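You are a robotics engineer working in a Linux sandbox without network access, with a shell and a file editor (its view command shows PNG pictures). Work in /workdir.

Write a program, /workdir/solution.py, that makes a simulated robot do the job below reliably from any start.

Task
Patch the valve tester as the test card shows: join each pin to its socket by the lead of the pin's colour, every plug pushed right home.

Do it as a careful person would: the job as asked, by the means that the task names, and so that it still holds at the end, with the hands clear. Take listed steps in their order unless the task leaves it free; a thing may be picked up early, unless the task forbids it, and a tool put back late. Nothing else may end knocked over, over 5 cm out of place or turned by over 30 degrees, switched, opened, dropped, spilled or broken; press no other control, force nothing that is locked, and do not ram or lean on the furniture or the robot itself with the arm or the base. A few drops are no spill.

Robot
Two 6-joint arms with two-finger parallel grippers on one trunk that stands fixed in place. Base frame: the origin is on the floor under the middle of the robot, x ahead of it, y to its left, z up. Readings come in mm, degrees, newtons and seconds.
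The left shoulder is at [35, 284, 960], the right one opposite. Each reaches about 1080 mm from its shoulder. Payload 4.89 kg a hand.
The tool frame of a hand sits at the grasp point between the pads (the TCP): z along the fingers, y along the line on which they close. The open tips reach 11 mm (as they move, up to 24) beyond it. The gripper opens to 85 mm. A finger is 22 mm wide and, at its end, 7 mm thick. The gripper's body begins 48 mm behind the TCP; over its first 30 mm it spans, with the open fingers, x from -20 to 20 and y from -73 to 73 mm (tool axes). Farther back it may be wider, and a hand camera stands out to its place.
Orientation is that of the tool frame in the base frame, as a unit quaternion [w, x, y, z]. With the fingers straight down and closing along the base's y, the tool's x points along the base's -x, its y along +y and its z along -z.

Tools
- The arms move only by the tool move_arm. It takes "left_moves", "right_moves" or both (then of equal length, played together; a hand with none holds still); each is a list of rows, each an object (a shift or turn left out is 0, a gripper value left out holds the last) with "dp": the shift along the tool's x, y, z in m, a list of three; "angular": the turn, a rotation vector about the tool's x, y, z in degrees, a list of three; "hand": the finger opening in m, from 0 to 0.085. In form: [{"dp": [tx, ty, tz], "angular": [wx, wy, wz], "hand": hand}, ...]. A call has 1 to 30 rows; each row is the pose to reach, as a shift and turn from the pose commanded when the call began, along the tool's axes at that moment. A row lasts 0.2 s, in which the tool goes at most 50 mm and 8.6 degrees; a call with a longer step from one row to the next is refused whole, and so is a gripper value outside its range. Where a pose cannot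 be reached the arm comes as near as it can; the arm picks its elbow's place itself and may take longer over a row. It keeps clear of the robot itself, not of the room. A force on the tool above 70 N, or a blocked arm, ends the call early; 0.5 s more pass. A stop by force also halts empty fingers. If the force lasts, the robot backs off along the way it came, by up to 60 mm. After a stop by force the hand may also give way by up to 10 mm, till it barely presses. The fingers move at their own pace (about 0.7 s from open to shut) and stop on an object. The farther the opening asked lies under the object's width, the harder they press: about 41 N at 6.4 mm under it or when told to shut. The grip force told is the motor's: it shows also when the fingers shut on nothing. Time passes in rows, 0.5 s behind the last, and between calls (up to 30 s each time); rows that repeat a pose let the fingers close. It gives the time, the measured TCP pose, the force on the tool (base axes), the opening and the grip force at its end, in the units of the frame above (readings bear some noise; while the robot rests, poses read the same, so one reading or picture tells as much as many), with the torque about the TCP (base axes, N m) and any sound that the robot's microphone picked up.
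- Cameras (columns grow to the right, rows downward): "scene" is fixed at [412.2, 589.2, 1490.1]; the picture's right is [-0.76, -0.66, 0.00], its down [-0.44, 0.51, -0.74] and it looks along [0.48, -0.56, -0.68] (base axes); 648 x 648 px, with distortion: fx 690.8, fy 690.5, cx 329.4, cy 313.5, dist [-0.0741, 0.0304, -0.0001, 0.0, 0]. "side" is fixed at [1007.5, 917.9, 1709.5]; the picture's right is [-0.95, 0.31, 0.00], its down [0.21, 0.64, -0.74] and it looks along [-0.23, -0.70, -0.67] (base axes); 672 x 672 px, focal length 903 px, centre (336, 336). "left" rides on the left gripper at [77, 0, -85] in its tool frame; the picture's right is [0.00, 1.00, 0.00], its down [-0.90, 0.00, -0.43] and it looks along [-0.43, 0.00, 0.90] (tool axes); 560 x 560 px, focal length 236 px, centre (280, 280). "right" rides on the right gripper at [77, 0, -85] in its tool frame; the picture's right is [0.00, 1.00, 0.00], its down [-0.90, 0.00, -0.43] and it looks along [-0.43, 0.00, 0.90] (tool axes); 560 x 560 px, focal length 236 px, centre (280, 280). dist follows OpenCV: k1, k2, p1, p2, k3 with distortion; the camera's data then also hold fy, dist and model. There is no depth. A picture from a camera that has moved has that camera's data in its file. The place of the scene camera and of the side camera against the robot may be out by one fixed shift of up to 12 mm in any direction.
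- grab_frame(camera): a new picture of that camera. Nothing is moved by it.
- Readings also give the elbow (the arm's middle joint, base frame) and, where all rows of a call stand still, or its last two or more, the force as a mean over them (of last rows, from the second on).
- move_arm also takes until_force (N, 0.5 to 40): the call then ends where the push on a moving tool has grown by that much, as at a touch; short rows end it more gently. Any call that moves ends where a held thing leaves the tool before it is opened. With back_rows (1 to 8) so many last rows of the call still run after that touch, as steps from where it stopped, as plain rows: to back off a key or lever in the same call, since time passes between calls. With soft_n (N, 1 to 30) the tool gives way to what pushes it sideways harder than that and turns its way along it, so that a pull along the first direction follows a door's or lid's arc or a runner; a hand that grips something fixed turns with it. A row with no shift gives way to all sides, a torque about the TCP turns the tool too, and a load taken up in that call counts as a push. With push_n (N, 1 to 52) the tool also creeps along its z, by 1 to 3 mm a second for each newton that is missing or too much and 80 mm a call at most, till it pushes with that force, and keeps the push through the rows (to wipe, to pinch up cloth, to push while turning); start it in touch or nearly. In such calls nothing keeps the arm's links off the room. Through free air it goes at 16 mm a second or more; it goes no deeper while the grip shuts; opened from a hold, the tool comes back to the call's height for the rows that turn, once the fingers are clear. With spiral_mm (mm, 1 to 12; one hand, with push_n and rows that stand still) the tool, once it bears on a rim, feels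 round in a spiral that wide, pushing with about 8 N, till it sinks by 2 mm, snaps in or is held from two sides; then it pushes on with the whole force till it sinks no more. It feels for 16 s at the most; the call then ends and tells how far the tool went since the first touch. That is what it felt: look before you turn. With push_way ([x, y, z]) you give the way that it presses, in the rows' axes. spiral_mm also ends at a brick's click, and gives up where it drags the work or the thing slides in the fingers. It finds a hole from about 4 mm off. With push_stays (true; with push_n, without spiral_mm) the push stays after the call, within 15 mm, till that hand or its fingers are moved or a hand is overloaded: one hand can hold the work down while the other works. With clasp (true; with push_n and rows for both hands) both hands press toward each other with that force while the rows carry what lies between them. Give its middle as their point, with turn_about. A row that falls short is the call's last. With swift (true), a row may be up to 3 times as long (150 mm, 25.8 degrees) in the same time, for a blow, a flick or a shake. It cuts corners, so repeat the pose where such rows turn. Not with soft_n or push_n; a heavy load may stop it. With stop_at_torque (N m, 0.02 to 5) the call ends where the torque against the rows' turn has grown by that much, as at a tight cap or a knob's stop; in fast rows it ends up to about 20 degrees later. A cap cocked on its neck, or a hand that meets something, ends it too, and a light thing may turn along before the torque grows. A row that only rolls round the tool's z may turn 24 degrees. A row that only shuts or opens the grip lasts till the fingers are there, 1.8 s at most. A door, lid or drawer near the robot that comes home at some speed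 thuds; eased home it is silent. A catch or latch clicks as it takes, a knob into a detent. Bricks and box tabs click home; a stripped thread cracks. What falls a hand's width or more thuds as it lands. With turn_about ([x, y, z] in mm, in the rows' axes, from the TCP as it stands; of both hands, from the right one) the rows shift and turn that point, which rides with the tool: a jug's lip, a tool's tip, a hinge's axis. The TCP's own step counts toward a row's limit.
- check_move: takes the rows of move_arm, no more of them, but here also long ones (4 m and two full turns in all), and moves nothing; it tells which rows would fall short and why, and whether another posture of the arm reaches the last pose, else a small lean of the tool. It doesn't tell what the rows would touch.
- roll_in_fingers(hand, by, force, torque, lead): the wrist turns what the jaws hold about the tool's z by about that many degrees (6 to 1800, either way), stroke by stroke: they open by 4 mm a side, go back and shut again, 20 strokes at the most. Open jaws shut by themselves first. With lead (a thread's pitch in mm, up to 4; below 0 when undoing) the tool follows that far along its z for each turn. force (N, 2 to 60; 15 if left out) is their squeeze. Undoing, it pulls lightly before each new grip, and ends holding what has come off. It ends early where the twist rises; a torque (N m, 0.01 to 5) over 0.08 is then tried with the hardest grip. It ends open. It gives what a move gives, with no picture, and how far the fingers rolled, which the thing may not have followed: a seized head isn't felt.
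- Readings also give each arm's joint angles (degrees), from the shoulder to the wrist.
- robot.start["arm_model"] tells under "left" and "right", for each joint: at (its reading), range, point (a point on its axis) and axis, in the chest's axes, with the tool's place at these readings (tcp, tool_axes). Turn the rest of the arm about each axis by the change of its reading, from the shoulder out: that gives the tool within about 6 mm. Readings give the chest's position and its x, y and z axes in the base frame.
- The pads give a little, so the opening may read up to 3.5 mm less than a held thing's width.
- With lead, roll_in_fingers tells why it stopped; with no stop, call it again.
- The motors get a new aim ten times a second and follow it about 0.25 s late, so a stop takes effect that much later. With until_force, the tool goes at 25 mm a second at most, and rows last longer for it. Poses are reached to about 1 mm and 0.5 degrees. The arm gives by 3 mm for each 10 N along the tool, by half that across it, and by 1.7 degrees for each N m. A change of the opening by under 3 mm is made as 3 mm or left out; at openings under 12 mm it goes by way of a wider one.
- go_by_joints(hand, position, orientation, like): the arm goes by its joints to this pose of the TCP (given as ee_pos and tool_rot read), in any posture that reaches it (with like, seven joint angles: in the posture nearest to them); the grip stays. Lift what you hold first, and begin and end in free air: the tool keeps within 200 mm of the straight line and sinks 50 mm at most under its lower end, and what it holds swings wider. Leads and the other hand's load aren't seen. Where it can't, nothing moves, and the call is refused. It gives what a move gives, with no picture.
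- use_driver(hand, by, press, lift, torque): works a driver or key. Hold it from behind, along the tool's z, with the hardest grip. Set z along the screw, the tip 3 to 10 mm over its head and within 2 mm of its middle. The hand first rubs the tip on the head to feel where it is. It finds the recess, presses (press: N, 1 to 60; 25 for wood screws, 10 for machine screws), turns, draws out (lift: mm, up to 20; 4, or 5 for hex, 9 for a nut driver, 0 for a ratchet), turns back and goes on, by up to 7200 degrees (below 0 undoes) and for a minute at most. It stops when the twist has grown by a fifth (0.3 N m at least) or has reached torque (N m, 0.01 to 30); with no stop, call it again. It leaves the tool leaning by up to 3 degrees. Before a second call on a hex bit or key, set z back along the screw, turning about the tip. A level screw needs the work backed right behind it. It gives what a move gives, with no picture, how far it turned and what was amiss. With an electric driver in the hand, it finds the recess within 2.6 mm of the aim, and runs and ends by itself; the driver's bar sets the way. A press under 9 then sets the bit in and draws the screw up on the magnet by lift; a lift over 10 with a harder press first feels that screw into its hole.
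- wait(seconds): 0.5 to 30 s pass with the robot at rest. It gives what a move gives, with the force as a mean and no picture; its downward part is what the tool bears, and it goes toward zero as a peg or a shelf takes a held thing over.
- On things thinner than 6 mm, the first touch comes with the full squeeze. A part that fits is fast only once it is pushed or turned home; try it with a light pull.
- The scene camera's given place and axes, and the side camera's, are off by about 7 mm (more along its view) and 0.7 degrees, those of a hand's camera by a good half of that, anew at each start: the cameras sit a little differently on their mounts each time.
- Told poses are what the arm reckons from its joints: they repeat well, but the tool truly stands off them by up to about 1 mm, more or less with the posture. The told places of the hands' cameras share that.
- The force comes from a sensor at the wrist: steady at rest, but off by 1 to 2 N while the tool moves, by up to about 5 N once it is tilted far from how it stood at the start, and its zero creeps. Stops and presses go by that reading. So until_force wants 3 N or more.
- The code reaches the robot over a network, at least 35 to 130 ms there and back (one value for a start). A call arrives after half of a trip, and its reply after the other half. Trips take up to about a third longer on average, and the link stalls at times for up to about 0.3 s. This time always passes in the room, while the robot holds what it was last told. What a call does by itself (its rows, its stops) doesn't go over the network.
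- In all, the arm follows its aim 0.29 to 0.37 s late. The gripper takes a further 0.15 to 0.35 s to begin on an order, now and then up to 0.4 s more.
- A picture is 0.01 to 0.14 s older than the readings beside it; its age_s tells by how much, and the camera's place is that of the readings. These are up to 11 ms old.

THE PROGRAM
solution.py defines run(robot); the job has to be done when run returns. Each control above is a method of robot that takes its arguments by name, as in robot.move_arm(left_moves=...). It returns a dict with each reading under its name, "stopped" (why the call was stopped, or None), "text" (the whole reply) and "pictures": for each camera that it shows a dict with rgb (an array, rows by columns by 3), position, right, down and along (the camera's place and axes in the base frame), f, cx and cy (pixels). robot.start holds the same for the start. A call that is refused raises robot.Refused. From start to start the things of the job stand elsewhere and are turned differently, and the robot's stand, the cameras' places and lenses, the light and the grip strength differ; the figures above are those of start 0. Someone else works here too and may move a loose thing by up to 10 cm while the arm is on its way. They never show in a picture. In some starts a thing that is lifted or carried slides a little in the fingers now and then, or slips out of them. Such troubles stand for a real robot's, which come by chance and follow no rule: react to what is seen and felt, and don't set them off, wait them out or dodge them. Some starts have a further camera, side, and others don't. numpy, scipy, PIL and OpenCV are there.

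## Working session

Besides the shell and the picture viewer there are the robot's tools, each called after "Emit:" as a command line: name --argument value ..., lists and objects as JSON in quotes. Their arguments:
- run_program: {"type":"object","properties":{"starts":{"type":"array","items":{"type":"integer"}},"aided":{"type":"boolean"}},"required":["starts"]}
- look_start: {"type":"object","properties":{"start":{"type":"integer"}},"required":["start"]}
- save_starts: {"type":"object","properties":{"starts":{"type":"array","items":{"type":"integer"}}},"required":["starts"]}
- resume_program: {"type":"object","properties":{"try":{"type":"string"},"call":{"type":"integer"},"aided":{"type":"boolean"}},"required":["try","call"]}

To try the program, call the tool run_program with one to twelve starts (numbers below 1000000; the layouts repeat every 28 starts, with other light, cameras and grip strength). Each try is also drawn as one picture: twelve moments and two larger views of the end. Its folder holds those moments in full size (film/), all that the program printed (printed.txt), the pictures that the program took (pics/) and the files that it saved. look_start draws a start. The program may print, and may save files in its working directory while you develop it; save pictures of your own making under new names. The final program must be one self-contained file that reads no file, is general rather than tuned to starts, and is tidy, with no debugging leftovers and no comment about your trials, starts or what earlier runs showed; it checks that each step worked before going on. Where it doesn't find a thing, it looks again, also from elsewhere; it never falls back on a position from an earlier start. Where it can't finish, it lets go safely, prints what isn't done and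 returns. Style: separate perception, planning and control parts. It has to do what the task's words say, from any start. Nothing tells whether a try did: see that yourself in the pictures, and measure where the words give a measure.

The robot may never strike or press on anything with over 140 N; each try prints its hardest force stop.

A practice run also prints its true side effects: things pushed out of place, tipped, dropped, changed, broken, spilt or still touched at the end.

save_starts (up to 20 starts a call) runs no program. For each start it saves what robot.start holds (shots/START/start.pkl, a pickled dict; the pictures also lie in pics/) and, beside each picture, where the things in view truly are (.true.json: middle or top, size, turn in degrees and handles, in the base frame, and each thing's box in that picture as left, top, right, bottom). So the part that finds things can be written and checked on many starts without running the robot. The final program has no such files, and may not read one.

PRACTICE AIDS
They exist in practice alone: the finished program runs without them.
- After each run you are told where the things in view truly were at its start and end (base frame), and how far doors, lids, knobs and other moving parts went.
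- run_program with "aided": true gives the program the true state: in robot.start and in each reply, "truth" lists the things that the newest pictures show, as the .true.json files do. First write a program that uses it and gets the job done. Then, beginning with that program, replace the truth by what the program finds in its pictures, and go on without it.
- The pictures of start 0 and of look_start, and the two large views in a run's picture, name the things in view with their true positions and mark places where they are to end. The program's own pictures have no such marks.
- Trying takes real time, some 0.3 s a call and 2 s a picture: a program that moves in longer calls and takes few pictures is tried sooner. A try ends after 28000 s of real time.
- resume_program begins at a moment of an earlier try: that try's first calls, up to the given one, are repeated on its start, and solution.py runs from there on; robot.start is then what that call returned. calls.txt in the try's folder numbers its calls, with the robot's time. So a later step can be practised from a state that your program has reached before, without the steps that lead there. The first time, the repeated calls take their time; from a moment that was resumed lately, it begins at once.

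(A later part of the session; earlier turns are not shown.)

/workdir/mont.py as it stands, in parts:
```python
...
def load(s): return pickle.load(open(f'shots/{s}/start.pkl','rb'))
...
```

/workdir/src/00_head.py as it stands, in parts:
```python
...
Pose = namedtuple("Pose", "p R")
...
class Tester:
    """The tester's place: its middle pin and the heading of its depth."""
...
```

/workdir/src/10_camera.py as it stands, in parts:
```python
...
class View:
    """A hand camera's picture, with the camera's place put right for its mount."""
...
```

View /workdir/v/a.png

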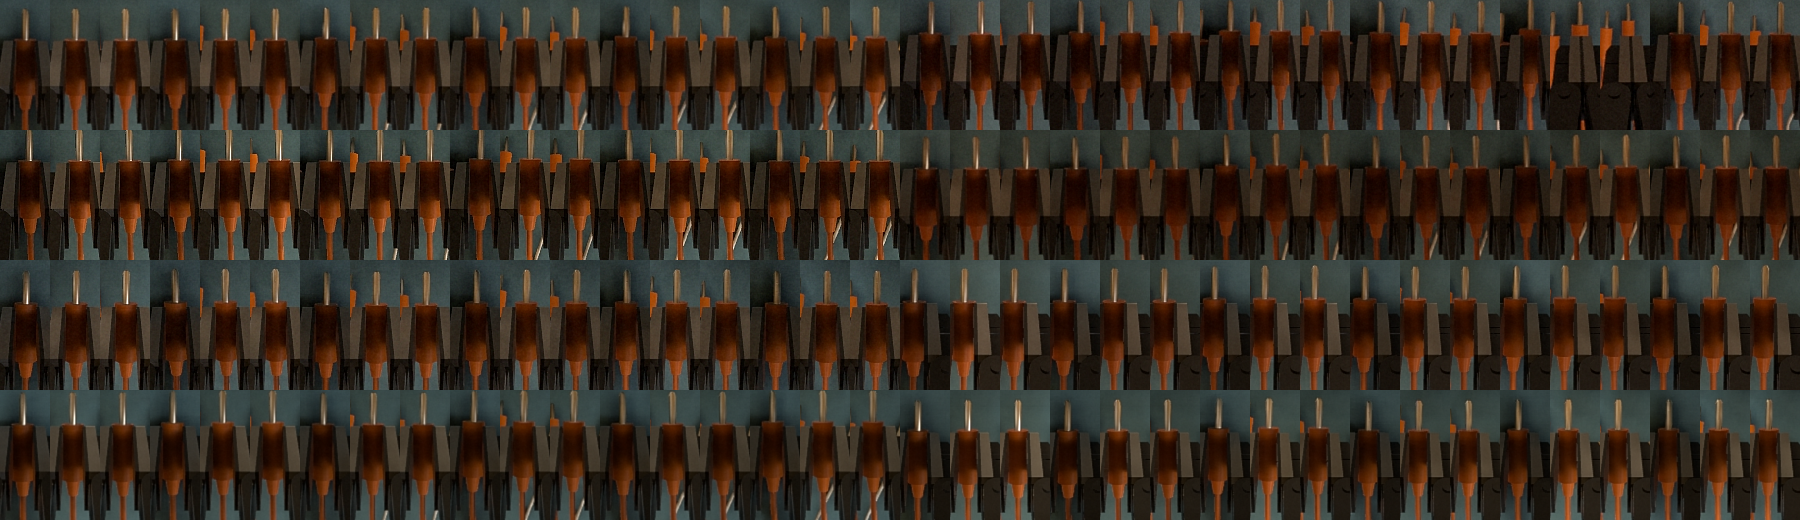

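```bash
cd /workdir; cat > dev.py <<'E'
import glob,pickle,time,os,sys
exec(''.join(open(f).read() for f in sorted(glob.glob('/workdir/src/[0-9]*.py'))))
np.set_printoptions(precision=1, suppress=True, linewidth=200)
def V(f,mount=None):
    if not os.path.exists(f): f=sorted(glob.glob(f))[0]
    d=pickle.load(open(f,'rb')); d['rgb']=cv2.imdecode(d['rgb'],1)[:,:,::-1]
    v=View(d['hand'],d,Pose(*d['tool']),d['opening'],d['mount'] if mount is None else mount[d['hand']]); v.name=os.path.basename(f)[:-4]; v.d=d; return v
def bgr(a): return np.ascontiguousarray(np.clip(a,0,255).astype(np.uint8)[:,:,::-1])
def tile(ims,cols,out):
    h=max(i.shape[0] for i in ims); w=max(i.shape[1] for i in ims)
    ims=[cv2.copyMakeBorder(i if i.ndim==3 else cv2.cvtColor(i,cv2.COLOR_GRAY2BGR),0,h-i.shape[0],0,w-i.shape[1],0) for i in ims]
    while len(ims)%cols: ims.append(ims[0]*0)
    cv2.imwrite(out,np.vstack([np.hstack(ims[i:i+cols]) for i in range(0,len(ims),cols)]))
def calib(run):
    o,y,m=pickle.load(open(run+'/calib.pkl','rb'))[:3]; return Tester(o,y),m
E
cat > show.py <<'E'
from dev import *
out,cols,size=sys.argv[1],int(sys.argv[2]),int(sys.argv[3]); ims=[]
for f in sys.argv[4:]:
    im=bgr(V(f).rgb) if f.endswith('pkl') else cv2.imread(f)
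    im=cv2.resize(im,(size,size),interpolation=cv2.INTER_CUBIC if size>im.shape[0] else cv2.INTER_AREA)
    cv2.putText(im,f.split('start')[-1][:-4],(4,14),0,0.45,(255,255,255),1); ims.append(im)
tile(ims,cols,out)
E
python3 show.py v/a.png 5 390 $(for s in 9 19 21; do ls runs/005_start$s/s*left*_card* runs/005_start$s/s*_leads*; done)
```

```text
(no output)
```

View /workdir/v/a.png

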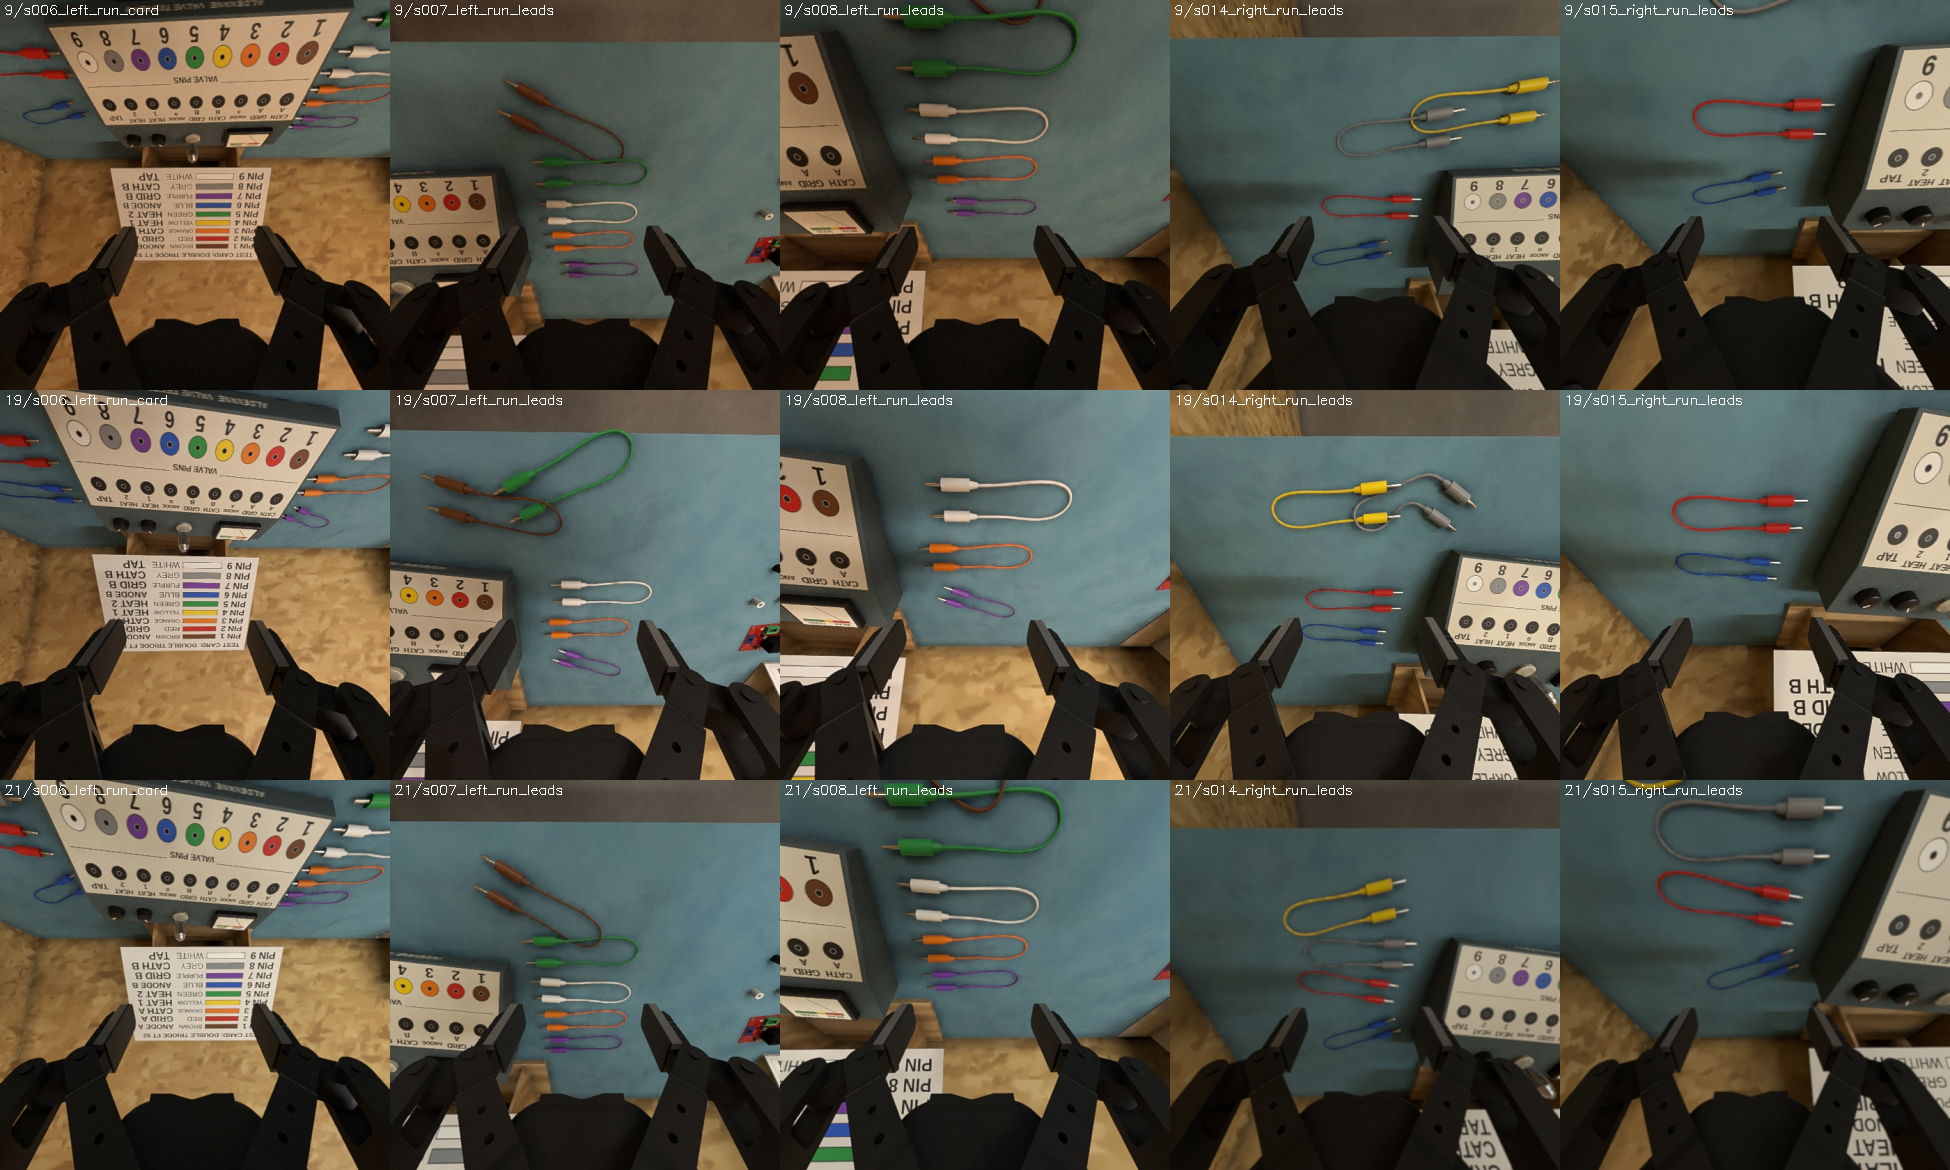

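```bash
cd /workdir && ls -la . src && cat src/00_head.py src/10_camera.py
```

```text
.:
total 96
drwxr-xr-x  8 agent agent  4096 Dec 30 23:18 .
drwxr-xr-x 22 root  root   4096 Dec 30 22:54 ..
-rw-r--r--  1 agent agent  2194 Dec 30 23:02 base.py
-rw-r--r--  1 agent agent  1000 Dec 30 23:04 cam.py
-rw-r--r--  1 agent agent  1021 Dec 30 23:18 dev.py
-rw-r--r--  1 agent agent  1629 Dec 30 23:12 dev_hooks.py
-rw-r--r--  1 agent agent  1193 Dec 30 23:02 e1.py
-rw-r--r--  1 agent agent  2244 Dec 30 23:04 e2.py
-rw-r--r--  1 agent agent  2377 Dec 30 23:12 e3.py
-rw-r--r--  1 agent agent   568 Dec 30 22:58 mont.py
drwxr-xr-x  2 agent agent  4096 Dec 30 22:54 pics
drwxr-xr-x 12 agent agent  4096 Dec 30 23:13 runs
drwxr-xr-x 35 agent agent  4096 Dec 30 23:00 shots
-rw-r--r--  1 agent agent   385 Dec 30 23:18 show.py
-rw-r--r--  1 agent agent 23549 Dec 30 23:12 solution.py
drwxr-xr-x  2 agent agent  4096 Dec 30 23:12 src
drwxr-xr-x  3 agent agent  4096 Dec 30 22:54 start0
-rw-r--r--  1 agent agent  1147 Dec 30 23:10 t1.py
drwxr-xr-x  2 agent agent  4096 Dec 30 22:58 v

src:
total 40
drwxr-xr-x 2 agent agent 4096 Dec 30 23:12 .
drwxr-xr-x 8 agent agent 4096 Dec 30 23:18 ..
-rw-r--r-- 1 agent agent 5282 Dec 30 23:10 00_head.py
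-rw-r--r-- 1 agent agent 1954 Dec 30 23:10 10_camera.py
-rw-r--r-- 1 agent agent 5067 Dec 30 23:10 20_panel.py
-rw-r--r-- 1 agent agent 3059 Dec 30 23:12 50_kin.py
-rw-r--r-- 1 agent agent 4181 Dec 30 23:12 70_control.py
"""Patch the valve tester as its test card shows.

Each lead is lifted from the bench by one plug. The other hand takes the plug that
hangs down, so that both ends stay under control, and the two plugs are pushed home
one after the other. The parts are: geometry, perception, planning, control, the job.
"""
from collections import namedtuple

import cv2
import numpy as np
from scipy.optimize import least_squares
from scipy.spatial.transform import Rotation

# The test card (pin colour -> socket), and the tester's two rows from left to right.
CARD = {"brown": "ANODE A", "red": "GRID A", "orange": "CATH A",
        "yellow": "HEAT 1", "green": "HEAT 2", "blue": "ANODE B",
        "purple": "GRID B", "grey": "CATH B", "white": "TAP"}
PIN_ROW = ["brown", "red", "orange", "yellow", "green", "blue", "purple", "grey", "white"]
SOCKET_ROW = ["CATH A", "GRID A", "ANODE A", "CATH B", "GRID B", "ANODE B",
              "HEAT 1", "HEAT 2", "TAP"]

# Sizes of the parts, in mm and degrees. Lengths on a plug count from the tip of its pin.
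PITCH, ROW_GAP, SLOPE = 34.0, 55.0, 20.0
PIN_ROW_HEIGHT = 41.0
DISC_RADII = (11.0, 9.5)
PIN_END, BARREL_END, PLUG_END = 17.5, 47.5, 57.0
PIN_RADIUS, BARREL_RADIUS = 2.0, 6.0
CABLE_LENGTH = 228.0

# The hand, in tool axes.
FINGER_TIP, FINGER_HALF_WIDTH, FINGER_THICKNESS = 24.0, 11.0, 7.0

HANDS = ("left", "right")
OTHER = {"left": "right", "right": "left"}
SIDE = {"left": 1.0, "right": -1.0}


class Setback(Exception):
    """A step did not work out; the job decides how to go on."""


# ======================================================================== geometry

EX, EY, UP = np.eye(3)
FINGERS_DOWN = np.diag([-1.0, 1.0, -1.0])

Pose = namedtuple("Pose", "p R")


def unit(v):
    v = np.asarray(v, float)
    return v / np.linalg.norm(v, axis=-1, keepdims=True)


def across(v, axis):
    """The part of v that is square to the unit vector axis."""
    return v - axis * np.dot(v, axis)


def turn(axis, degrees):
    """The matrix of a turn about a unit axis."""
    return cv2.Rodrigues(np.asarray(axis, float) * np.radians(degrees))[0]


def turn_between(a, b):
    """The matrix of the shortest turn that takes unit vector a to b."""
    axis = np.cross(a, b)
    size = np.linalg.norm(axis)
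    return np.eye(3) if size < 1e-9 else turn(axis / size, angle_between(a, b))


def angle_between(a, b):
    return float(np.degrees(np.arctan2(np.linalg.norm(np.cross(a, b)), np.dot(a, b))))


def rotation_vector(matrix):
    """A turn as its axis times its angle in degrees."""
    return np.degrees(cv2.Rodrigues(np.ascontiguousarray(matrix))[0].ravel())


def heading(degrees):
    return np.array([np.cos(np.radians(degrees)), np.sin(np.radians(degrees)), 0.0])


def frame(z, x):
    z = unit(z)
    x = unit(across(np.asarray(x, float), z))
    return np.column_stack([x, np.cross(z, x), z])


def shifted(pose, shift):
    return Pose(pose.p + shift, pose.R)


def leaning(lean, side, roll=0.0):
    """Tool axes whose wrist leans from upright toward the level direction side."""
    tip = turn(unit(np.cross(UP, side)), lean)
    return tip @ turn(UP, roll) @ FINGERS_DOWN


def tilt_and_roll(axes):
    """Split tool axes into a roll about the vertical and a tilt after it."""
    tilt = turn_between(-UP, axes[:, 2])
    x = tilt.T @ axes[:, 0]
    return rotation_vector(tilt), float(np.degrees(np.arctan2(-x[1], -x[0])))


def blend(a, b, shares):
    """Poses on the way from a to b. The roll never passes the wrist's stop."""
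    (tilt_a, roll_a), (tilt_b, roll_b) = tilt_and_roll(a.R), tilt_and_roll(b.R)
    poses = []
    for s in shares:
        tilt = cv2.Rodrigues(np.radians(tilt_a + s * (tilt_b - tilt_a)))[0]
        roll = turn(UP, roll_a + s * (roll_b - roll_a))
        poses.append(Pose(a.p + s * (b.p - a.p), tilt @ roll @ FINGERS_DOWN))
    return poses


def gap(a, b):
    """How far two poses lie apart, in mm and in degrees."""
    return (float(np.linalg.norm(a.p - b.p)),
            float(np.linalg.norm(rotation_vector(a.R.T @ b.R))))


class Plug(namedtuple("Plug", "tip axis")):
    """A plug's place: the tip of its pin and the way that the pin points."""

    def at(self, length):
        return self.tip - self.axis * length

    @property
    def middle(self):
        return self.at((PIN_END + BARREL_END) / 2)

    def in_tool(self, pose):
        return Plug(pose.R.T @ (self.tip - pose.p), pose.R.T @ self.axis)

    def in_base(self, pose):
        return Plug(pose.p + pose.R @ self.tip, pose.R @ self.axis)


class Tester:
    """The tester's place: its middle pin and the heading of its depth."""

    def __init__(self, origin, yaw):
        self.origin, self.yaw = np.asarray(origin, float), float(yaw)
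        self.back = heading(yaw)
        self.row = np.cross(self.back, UP)
        slope = np.radians(SLOPE)
        self.uphill = self.back * np.cos(slope) + UP * np.sin(slope)
        self.normal = UP * np.cos(slope) - self.back * np.sin(slope)

    def socket(self, row, column):
        return self.origin + self.row * PITCH * (column - 4) + self.uphill * ROW_GAP * row

    def local(self, points):
        """Points as depth, place along the rows and height, from the middle pin."""
        return (points - self.origin) @ np.column_stack([self.back, self.row, UP])


# ====================================================================== perception

class View:
    """A hand camera's picture, with the camera's place put right for its mount."""

    def __init__(self, hand, picture, tool, opening, mount=np.zeros(6)):
        self.hand, self.picture, self.tool, self.opening = hand, picture, tool, opening
        self.rgb = np.asarray(picture["rgb"], np.float32)
        self.f = float(picture["f"])
        self.centre = np.array([picture["cx"], picture["cy"]], float) - 0.5
        told = np.column_stack([picture["right"], picture["down"], picture["along"]])
        self.told = Pose(np.asarray(picture["position"], float), told)
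        self.set_mount(mount)

    def set_mount(self, mount):
        self.position = self.told.p + self.told.R @ mount[:3]
        self.axes = self.told.R @ cv2.Rodrigues(np.radians(mount[3:]))[0]

    def project(self, points):
        seen = (np.asarray(points, float) - self.position) @ self.axes
        return self.centre + self.f * seen[..., :2] / np.maximum(seen[..., 2:], 1e-3)

    def rays(self, pixels):
        flat = (np.asarray(pixels, float) - self.centre) / self.f
        return unit(np.concatenate([flat, np.ones_like(flat[..., :1])], -1) @ self.axes.T)

    def on_plane(self, pixels, point, normal):
        rays = self.rays(pixels)
        reach = np.dot(point - self.position, normal) / (rays @ normal)
        return self.position + rays * reach[..., None]

    def sample(self, points, image=None):
        """The image's values where a two-dimensional array of points shows; 0 outside."""
        pixels = np.clip(self.project(points), -99, 9999).astype(np.float32)
        return cv2.remap(self.rgb if image is None else image,
                         pixels[..., 0], pixels[..., 1], cv2.INTER_LINEAR)


def level_grid(xs, ys, height):
    x, y = np.meshgrid(xs, ys, indexing="ij")
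    return np.stack([x, y, np.full_like(x, height, dtype=float)], -1)
```

```bash
cd /workdir && cat src/20_panel.py src/50_kin.py src/70_control.py
```

```text
# --- the tester

# The white pin has the panel's own colour, so it is of no use as a mark.
MARKS = [(row, column) for row in (0, 1) for column in range(9) if (row, column) != (0, 8)]


def disc_map(view, xs, ys, height, radius):
    """How much each place of a level plane looks like a disc on the pale panel."""
    pale = view.sample(level_grid(xs, ys, height)).min(axis=2)
    step = xs[1] - xs[0]
    offsets = np.arange(-8, 9) * step
    distance = np.hypot(*np.meshgrid(offsets, offsets))
    inner = (distance < radius - 3).astype(np.float32)
    inside = cv2.filter2D(pale, -1, inner / inner.sum())
    arcs = []
    for angle in np.arange(0, 360, 60):
        dx, dy = heading(angle)[:2] * (radius + 5) / step
        arcs.append(cv2.warpAffine(cv2.blur(pale, (3, 3)), np.float32([[1, 0, dx], [0, 1, dy]]),
                                   pale.shape[::-1]))
    around = np.sort(arcs, axis=0)[1]
    return np.clip((around - inside) / (around + inside + 40), 0, 0.3)


def search_tester(view, heights):
    """The place where the pattern of sockets fits best, and how well (0 to 1)."""
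    step = 2.0
    xs, ys = np.arange(450, 1200, step), np.arange(-600, 600, step)
    rise = ROW_GAP * np.sin(np.radians(SLOPE))
    best, best_score = None, 0.0
    for height in heights:
        maps = [cv2.dilate(disc_map(view, xs, ys, height + rise * row, DISC_RADII[row]),
                           np.ones((3, 3))) for row in (0, 1)]
        for yaw in np.arange(-40, 41, 2.0):
            pattern = Tester(np.zeros(3), yaw)
            total = np.zeros_like(maps[0])
            for row, column in MARKS:
                dx, dy = np.round(pattern.socket(row, column)[:2] / step).astype(int)
                total += np.roll(maps[row], (-dx, -dy), axis=(0, 1))
            total = cv2.blur(total, (3, 3)) / (0.3 * len(MARKS))
            i, j = np.unravel_index(total.argmax(), total.shape)
            if total[i, j] > best_score:
                best, best_score = Tester([xs[i], ys[j], height], yaw), float(total[i, j])
    return best, best_score


def find_disc(view, tester, mark, reach):
    """The pixel of a socket's middle, from the rim of its disc; None if it is hidden."""
    radius = DISC_RADII[mark[0]]
    angles = np.linspace(0, 2 * np.pi, 36, endpoint=False)
    spokes = np.column_stack([np.cos(angles), np.sin(angles)])
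    plane = np.array([tester.row, tester.uphill])
    centre = tester.socket(*mark)
    for span in (reach, 2.0):
        radii = np.arange(radius - span - 1.5, radius + span + 1.6, 0.25)
        colour = view.sample(centre + (spokes @ plane)[:, None] * radii[:, None])
        pale = cv2.GaussianBlur(colour.min(axis=2), (7, 1), 1.5)
        rise = pale[:, 8:] - pale[:, :-8]
        peak = np.clip(rise.argmax(axis=1), 1, rise.shape[1] - 2)
        before, top, after = (rise[np.arange(36), peak + k] for k in (-1, 0, 1))
        fine = np.clip(0.5 * (after - before) / (2 * top - before - after + 1e-6), -1, 1)
        miss = radii[4] + 0.25 * (peak + fine) - radius
        sharp = top > max(12.0, 0.5 * np.percentile(top, 75))
        if sharp.sum() < 20:
            return None
        model = np.column_stack([spokes, np.ones(36)])
        weight = sharp.astype(float)
        for _ in range(6):
            fit = np.linalg.lstsq(model * weight[:, None], miss * weight, rcond=None)[0]
            left = miss - model @ fit
            weight = sharp / np.sqrt(1 + (left / 0.4) ** 2)
        centre = centre + fit[:2] @ plane
    if (sharp & (np.abs(left) < 0.6)).sum() < 24 or abs(fit[2]) > 0.8:
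        return None
    return view.project(centre)


def find_discs(view, tester, reach=3.0):
    found = {mark: find_disc(view, tester, mark, reach) for mark in MARKS}
    return {mark: pixel for mark, pixel in found.items() if pixel is not None}


def disc_errors(view, tester, discs):
    if not discs:
        return np.zeros(0)
    points = np.array([tester.socket(*mark) for mark in discs])
    return (view.project(points) - np.array(list(discs.values()))).ravel()


def calibrate(views, tester, mounts):
    """Fit the tester's place and the cameras' mounts to views of the sockets."""
    for reach in (5.0, 3.0, 2.0):
        discs = [find_discs(view, tester, reach) for view in views]

        def errors(x):
            guess = Tester(x[:3], x[3])
            for view in views:
                view.set_mount(x[4:10] if view.hand == "left" else x[10:16])
            spread = np.tile([4.0, 4.0, 4.0, 0.4, 0.4, 0.4], 2)
            return np.concatenate([disc_errors(view, guess, seen) / 0.6
                                   for view, seen in zip(views, discs)] + [x[4:] / spread])

        start = np.concatenate([tester.origin, [tester.yaw], mounts["left"], mounts["right"]])
        x = least_squares(errors, start, loss="soft_l1").x
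        misses = errors(x)[:-12] * 0.6
        tester, mounts = Tester(x[:3], x[3]), {"left": x[4:10], "right": x[10:16]}
    counts = [len(seen) for seen in discs]
    return tester, mounts, counts, float(np.sqrt(np.mean(misses ** 2))) if len(misses) else 99.0


# ======================================================================== planning

class ArmModel:
    """One arm's kinematics, from the robot's description of its joints."""

    def __init__(self, model, chest):
        used = [i for i, (low, high) in enumerate(model["range"]) if high > low]
        self.used = used
        self.home = np.array(model["at"])[used]
        self.limits = np.array(model["range"])[used]
        self.points = chest.p + np.array(model["point"])[used] @ chest.R.T
        self.axes = unit(np.array(model["axis"])[used]) @ chest.R.T
        tool = np.array(model["tool_axes"]) @ chest.R.T
        self.tool = Pose(chest.p + chest.R @ model["tcp"], frame(tool[2], tool[0]))

    def forward(self, joints):
        """The tool's pose, and a point on each joint with the joint's axis."""
        R, shift = np.eye(3), np.zeros(3)
        points, axes = np.empty((6, 3)), np.empty((6, 3))
        for i, angle in enumerate(joints - self.home):
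            points[i], axes[i] = R @ self.points[i] + shift, R @ self.axes[i]
            R = R @ turn(self.axes[i], angle)
            shift = points[i] - R @ self.points[i]
        return Pose(R @ self.tool.p + shift, R @ self.tool.R), points, axes

    def solve(self, pose, joints):
        """Joint angles for a pose near the given ones; None where it is out of reach."""
        for _ in range(12):
            tool, points, axes = self.forward(joints)
            miss = np.concatenate([pose.p - tool.p,
                                   200 * np.radians(rotation_vector(pose.R @ tool.R.T))])
            if np.linalg.norm(miss) < 0.5:
                low, high = self.limits.T + np.array([[4, 4, 14, 6, 0, 5], [-4, -4, -4, -6, 0, -5]])
                fits = np.all((joints > low) & (joints < high)) and 14 < joints[4] < 166
                return joints if fits else None
            jacobian = np.vstack([np.cross(axes, tool.p - points).T, 200 * axes.T])
            step = np.degrees(np.linalg.solve(jacobian.T @ jacobian + 25 * np.eye(6),
                                              jacobian.T @ miss))
            joints = joints + step * min(1.0, 25 / (np.abs(step).max() + 1e-9))
        return None

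    def track(self, poses, joints):
        """Joint angles along a path; None if any part of it is out of reach."""
        found = []
        for pose in poses:
            joints = self.solve(pose, joints)
            if joints is None:
                return None
            found.append(joints)
        return found

    def balls(self, joints):
        """Balls (x, y, z, radius) that cover the forearm and the wrist."""
        _, points, axes = self.forward(joints)
        elbow, first, second, third = points[2:6]
        centres = [elbow + (first - elbow) * s for s in (0, 0.3, 0.6, 0.8)]
        centres += [first, (first + second) / 2, second]
        outward = unit(first - second)
        centres += [elbow + 140 * outward * np.sign(np.dot(elbow - second, outward) - 200)]
        return np.column_stack([centres[:7], [70, 50, 50, 50, 62, 48, 55]])


# ========================================================================= control

class Arms:
    """Moves both arms to poses in the base frame, and takes the hands' pictures."""

    ROWS_A_CALL, ROW_MM, ROW_DEGREES = 30, 45.0, 8.0

    def __init__(self, robot):
        self.robot, self.reading = robot, robot.start
        self.aim = {hand: self.pose(hand) for hand in HANDS}
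        self.mounts = {hand: np.zeros(6) for hand in HANDS}

    def pose(self, hand):
        w, x, y, z = self.reading[hand + "_tool_rot"]
        return Pose(np.array(self.reading[hand + "_ee_pos"], float),
                    Rotation.from_quat([x, y, z, w]).as_matrix())

    def joints(self, hand):
        return np.array(self.reading[hand + "_joint angles"], float)

    def opening(self, hand):
        return float(self.reading[hand + "_opening"])

    def force(self, hand):
        return np.array(self.reading[hand + "_ft_force"], float)

    def look(self, hand):
        picture = self.robot.grab_frame(camera=hand)["pictures"][hand]
        return View(hand, picture, self.pose(hand), self.opening(hand), self.mounts[hand])

    def wait(self, seconds):
        self.reading = self.robot.wait(seconds=seconds)

    def send(self, paths, openings=None, **options):
        """One call, with a pose for each row. True if nothing stopped it."""
        rows = {}
        for hand, path in paths.items():
            start = self.aim[hand]
            grip = {"hand": openings[hand] / 1000} if hand in (openings or {}) else {}
            rows[hand + "_moves"] = [
                {"dp": (start.R.T @ (pose.p - start.p) / 1000).tolist(),
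                 "angular": rotation_vector(start.R.T @ pose.R).tolist(), **grip}
                for pose in path]
        self.reading = self.robot.move_arm(**rows, **options)
        stopped = bool(self.reading["stopped"])
        for hand, path in paths.items():
            self.aim[hand] = path[-1]
            distance, angle = gap(self.pose(hand), path[-1])
            unloaded = np.linalg.norm(self.force(hand)) < 6
            if stopped or "push_n" in options or (unloaded and (distance > 1.2 or angle > 0.6)):
                self.aim[hand] = self.pose(hand)
        return not stopped

    def follow(self, paths, openings=None, **options):
        """Go along paths of any length. True if nothing stopped the arms."""
        count, first = len(next(iter(paths.values()))), 0
        while first < count:
            last = first + 1
            while (last < min(count, first + self.ROWS_A_CALL)
                   and all(gap(self.aim[h], paths[h][last])[1] < 150 for h in paths)):
                last += 1
            if not self.send({h: paths[h][first:last] for h in paths}, openings, **options):
                return False
            first = last
        return True

    def move(self, *stages, pace=ROW_MM, openings=None, **options):
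        """Go through stages, each a pose for one or both hands, easing in and out."""
        hands = [hand for hand in HANDS if any(hand in stage for stage in stages)]
        paths = {hand: [] for hand in hands}
        now = {hand: self.aim[hand] for hand in hands}
        for stage in stages:
            goals = {hand: stage.get(hand, now[hand]) for hand in hands}
            rows = 1.0
            for hand in hands:
                probe = blend(now[hand], goals[hand], np.linspace(0, 1, 9))
                distance, angle = np.max([gap(a, b) for a, b in zip(probe, probe[1:])], 0) * 8
                rows = max(rows, distance / pace, angle / self.ROW_DEGREES)
            ramp = int(min(3, np.ceil(rows / 2)))
            steps = np.arange(1, int(np.ceil(rows)) + ramp + 1)
            speeds = np.minimum(np.minimum(steps, steps[::-1]) / (ramp + 1), 1.0)
            for hand in hands:
                paths[hand] += blend(now[hand], goals[hand], np.cumsum(speeds) / speeds.sum())
            now = goals
        return self.follow(paths, openings, **options)

    def grip(self, hand, opening):
        """Drive the fingers to an opening and tell the one that they reach."""
        self.send({hand: [self.aim[hand]]}, {hand: opening})
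        return self.opening(hand)
```

```bash
cd /workdir && cat dev_hooks.py dev.py e3.py show.py; ls runs runs/005_start0
```

```text
# ---------------------------------------------------------------- development hooks
import pickle as _pk, time as _tm
np.set_printoptions(precision=1, suppress=True, linewidth=200)
_N=[0,0]; _T0=_tm.time(); TAG=['']
_look=Arms.look
def _look2(self,hand):
    v=_look(self,hand); _N[0]+=1; _N[1]+=1
    import sys as _s
    who=_s._getframe(1).f_code.co_name
    if who.startswith('<'): who=_s._getframe(2).f_code.co_name
    d=dict(v.picture); d['rgb']=cv2.imencode('.png',v.picture['rgb'][:,:,::-1])[1]
    d.update(hand=hand,tool=tuple(v.tool),opening=v.opening,mount=self.mounts[hand],other=tuple(self.pose(OTHER[hand])),other_opening=self.opening(OTHER[hand]),time=self.reading['time'])
    name=f's{_N[0]:03d}_{hand}_{who}{TAG[0]}'
    _pk.dump(d,open(name+'.pkl','wb')); print(f'   [{_N[1]}] snap',name); v.name=name
    return v
Arms.look=_look2
_send=Arms.send
def _send2(self,paths,openings=None,**o):
    ok=_send(self,paths,openings,**o); _N[1]+=1; r=self.reading
    s=f"   [{_N[1]}] t={r['time']} real={_tm.time()-_T0:.0f} rows={len(next(iter(paths.values())))} {o if o else ''}"
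    for h in paths: s+=f" {h[0].upper()} p={self.pose(h).p} e={gap(self.pose(h),paths[h][-1])[0]:.1f}/{gap(self.pose(h),paths[h][-1])[1]:.1f} F={self.force(h)} o={self.opening(h)}/{r[h+'_grasp_force']}"
    extra=[l for l in r['text'].split('\n') if ':' in l and not l.startswith(('left_','right_','time','chest','left joints','right joints','stopped'))]
    print(s,r['stopped'][:110] if r['stopped'] else '',extra or '')
    return ok
Arms.send=_send2
_wait=Arms.wait
def _wait2(self,s):
    _wait(self,s); _N[1]+=1
Arms.wait=_wait2
import glob,pickle,time,os,sys
exec(''.join(open(f).read() for f in sorted(glob.glob('/workdir/src/[0-9]*.py'))))
np.set_printoptions(precision=1, suppress=True, linewidth=200)
def V(f,mount=None):
    if not os.path.exists(f): f=sorted(glob.glob(f))[0]
    d=pickle.load(open(f,'rb')); d['rgb']=cv2.imdecode(d['rgb'],1)[:,:,::-1]
    v=View(d['hand'],d,Pose(*d['tool']),d['opening'],d['mount'] if mount is None else mount[d['hand']]); v.name=os.path.basename(f)[:-4]; v.d=d; return v
def bgr(a): return np.ascontiguousarray(np.clip(a,0,255).astype(np.uint8)[:,:,::-1])
def tile(ims,cols,out):
    h=max(i.shape[0] for i in ims); w=max(i.shape[1] for i in ims)
    ims=[cv2.copyMakeBorder(i if i.ndim==3 else cv2.cvtColor(i,cv2.COLOR_GRAY2BGR),0,h-i.shape[0],0,w-i.shape[1],0) for i in ims]
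    while len(ims)%cols: ims.append(ims[0]*0)
    cv2.imwrite(out,np.vstack([np.hstack(ims[i:i+cols]) for i in range(0,len(ims),cols)]))
def calib(run):
    o,y,m=pickle.load(open(run+'/calib.pkl','rb'))[:3]; return Tester(o,y),m
def aimed(target,distance,lean,side,roll):
    R=leaning(lean,heading(side),roll)
    along=R@np.array([-0.43,0,0.903]); 
    return Pose(np.asarray(target,float)-R@unit([-0.3,0,0.95])*distance-R@np.array([77,0,-85.]),R)
def run(robot):
    A=Arms(robot)
    A.move({'left':Pose(np.array([740,-40,980.]),leaning(0,-EX)),'right':Pose(np.array([560,-380,1050.]),leaning(0,-EX))})
    v=A.look('left'); T,s=search_tester(v,[771,781,791]); print('tester',T.origin,T.yaw,s)
    c=T.origin+T.uphill*25; views=[v]
    for hand in HANDS:
        sg=SIDE[hand]
        for d,lean,side,roll in [(200,5,180,0),(190,35,180-40*sg,-45*sg),(190,30,180+30*sg,40*sg),(170,50,180,0)]:
            A.move({hand:aimed(c,d,lean,side,roll)}); views.append(A.look(hand))
        TAG[0]='_card'
        A.move({hand:Pose(np.array([T.origin[0]-60,T.origin[1],1000.]),leaning(55,-EX,0))}); A.look(hand)
        TAG[0]='_leads'
        for dx,lean in ((-40,5),(60,20)):
            A.move({hand:Pose(T.origin+[dx,sg*280,110],leaning(lean,-EX,0))}); A.look(hand)
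        TAG[0]=''
        A.move({hand:Pose(np.array([620,sg*380,1000.]),leaning(0,-EX))})
    T,m,n,e=calibrate(views,T,A.mounts); print('calib',T.origin,T.yaw,m,n,e); A.mounts=m
    _pk.dump((T.origin,T.yaw,m),open('calib.pkl','wb'))
    # carry test
    def plugs():
        th=robot.grab_frame(camera='scene')['truth']; th=th['things'] if isinstance(th,dict) else th
        return [t for t in th if t['name']=='orange test plug']
    for k in range(6):
        ps=[t for t in plugs() if t['centre'][2]<750]; print('plugs',[(t['centre'],t['yaw']) for t in ps])
        if not ps: break
        t=min(ps,key=lambda t:t['centre'][0]); yaw=(t['yaw']+90)%180-90
        a=heading(yaw-90); R=leaning(25,-a,yaw+90)
        p=np.array(t['centre'])-a*3; p[2]=742; g=Pose(p-R@np.array([-11*.999,0,24]),R); g=shifted(g,-a*-0+a*-5)
        A.move({'left':shifted(g,UP*60)},openings={'left':26}); A.move({'left':g},pace=15); 
        print('grip',A.grip('left',0)); TAG[0]=f'_c{k}'; A.look('left')
        A.move({'left':shifted(g,UP*110)},pace=20); A.look('left')
        for j in range(2):
            A.move({'left':shifted(g,UP*120-EX*60)},{'left':shifted(g,UP*110)},pace=20)
        A.look('left')
        A.move({'left':shifted(g,UP*1)},pace=20); A.grip('left',26); A.move({'left':shifted(g,UP*100)},{'left':Pose(np.array([560,380,1000.]),R)})
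from dev import *
out,cols,size=sys.argv[1],int(sys.argv[2]),int(sys.argv[3]); ims=[]
for f in sys.argv[4:]:
    im=bgr(V(f).rgb) if f.endswith('pkl') else cv2.imread(f)
    im=cv2.resize(im,(size,size),interpolation=cv2.INTER_CUBIC if size>im.shape[0] else cv2.INTER_AREA)
    cv2.putText(im,f.split('start')[-1][:-4],(4,14),0,0.45,(255,255,255),1); ims.append(im)
tile(ims,cols,out)
runs:
003_start0
004_start0
005_start0
005_start15
005_start19
005_start21
005_start25
005_start3
005_start5
005_start9

runs/005_start0:
calib.pkl
calls.txt
film
film.png
pics
printed.txt
s001_left_run.pkl
s002_left_run.pkl
s003_left_run.pkl
s004_left_run.pkl
s005_left_run.pkl
s006_left_run_card.pkl
s007_left_run_leads.pkl
s008_left_run_leads.pkl
s009_right_run.pkl
s010_right_run.pkl
s011_right_run.pkl
s012_right_run.pkl
s013_right_run_card.pkl
s014_right_run_leads.pkl
s015_right_run_leads.pkl
s016_left_run_c0.pkl
s017_left_run_c0.pkl
s018_left_run_c0.pkl
s019_left_run_c1.pkl
s020_left_run_c1.pkl
s021_left_run_c1.pkl
s022_left_run_c2.pkl
s023_left_run_c2.pkl
s024_left_run_c2.pkl
s025_left_run_c3.pkl
s026_left_run_c3.pkl
s027_left_run_c3.pkl
s028_left_run_c4.pkl
s029_left_run_c4.pkl
s030_left_run_c4.pkl
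s031_left_run_c5.pkl
s032_left_run_c5.pkl
s033_left_run_c5.pkl
solution.py
```

View /workdir/start0/pics/000_scene.png

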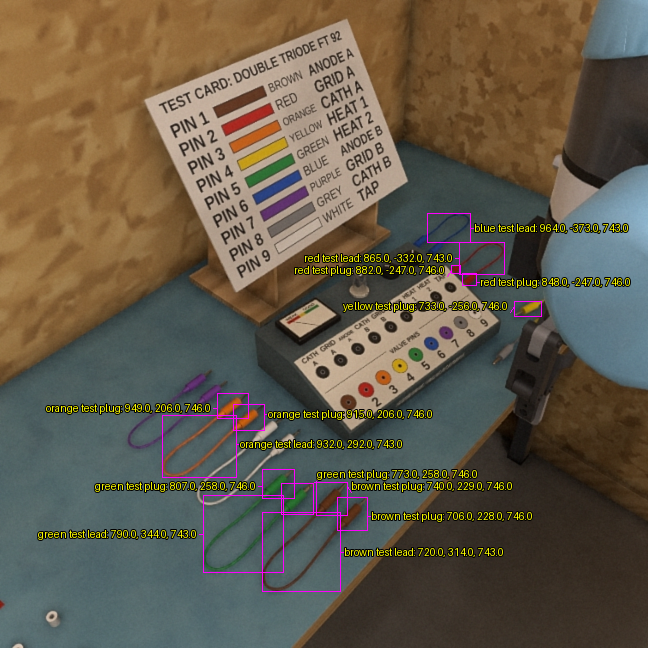

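```bash
cd /workdir && python show.py v/a.png 3 560 runs/005_start0/s007* runs/005_start0/s014* runs/005_start0/s006* runs/005_start9/s007* runs/005_start9/s014* runs/005_start9/s016*; cat shots/0/pics/*scene*.true.json | head -c 1500; ls shots/0 shots/0/pics
```

```text
{"time_s": 0.0, "things": [{"name": "brown test lead", "centre": [720.0, 314.0, 743.0], "corners": [[739.0, 258.0, 746.0], [728.0, 365.0, 742.0], [710.0, 364.0, 742.0], [705.0, 257.0, 746.0]], "top_z": 746.0, "box": [262, 512, 340, 591]}, {"name": "brown test plug", "centre": [706.0, 228.0, 746.0], "size": [12.0, 12.0, 57.0], "yaw": 2.0, "tilt": 90, "foot_top_z": [738.0, 754.0], "box": [337, 497, 367, 530]}, {"name": "brown test plug", "centre": [740.0, 229.0, 746.0], "size": [12.0, 12.0, 57.0], "yaw": 2.0, "tilt": 90, "foot_top_z": [738.0, 754.0], "box": [316, 482, 347, 515]}, {"name": "red test lead", "centre": [865.0, -332.0, 743.0], "corners": [[874.0, -382.0, 742.0], [882.0, -275.0, 746.0], [848.0, -275.0, 746.0], [856.0, -382.0, 742.0]], "top_z": 746.0, "box": [459, 242, 504, 274]}, {"name": "red test plug", "centre": [848.0, -247.0, 746.0], "size": [12.0, 12.0, 57.0], "yaw": 0.0, "tilt": 90, "foot_top_z": [738.0, 754.0], "box": [462, 273, 476, 285]}, {"name": "red test plug", "centre": [882.0, -247.0, 746.0], "size": [12.0, 12.0, 57.0], "yaw": 0.0, "tilt": 90, "foot_top_z": [738.0, 754.0], "box": [451, 265, 460, 273]}, {"name": "orange test lead", "centre": [932.0, 292.0, 743.0], "corners": [[949.0, 235.0, 746.0], [941.0, 342.0, 742.0], [923.0, 342.0, 742.0], [915.0, 235.0, 746.0]], "top_z": 746.0, "box": [162, 415, 236, 477]}, {"name": "orange test plug", "centre": [915.0, 206.0, 746.0], "size": [12.0, 12.0, 57.0], "yaw": 0.0, "tilt": 90, "foot_top_z": [738.0, 754.0],shots/0:
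pics
start.pkl

shots/0/pics:
000_left.json
000_left.png
000_left.true.json
000_right.json
000_right.png
000_right.true.json
000_scene.json
000_scene.png
000_scene.true.json
000_side.json
000_side.png
000_side.true.json
```

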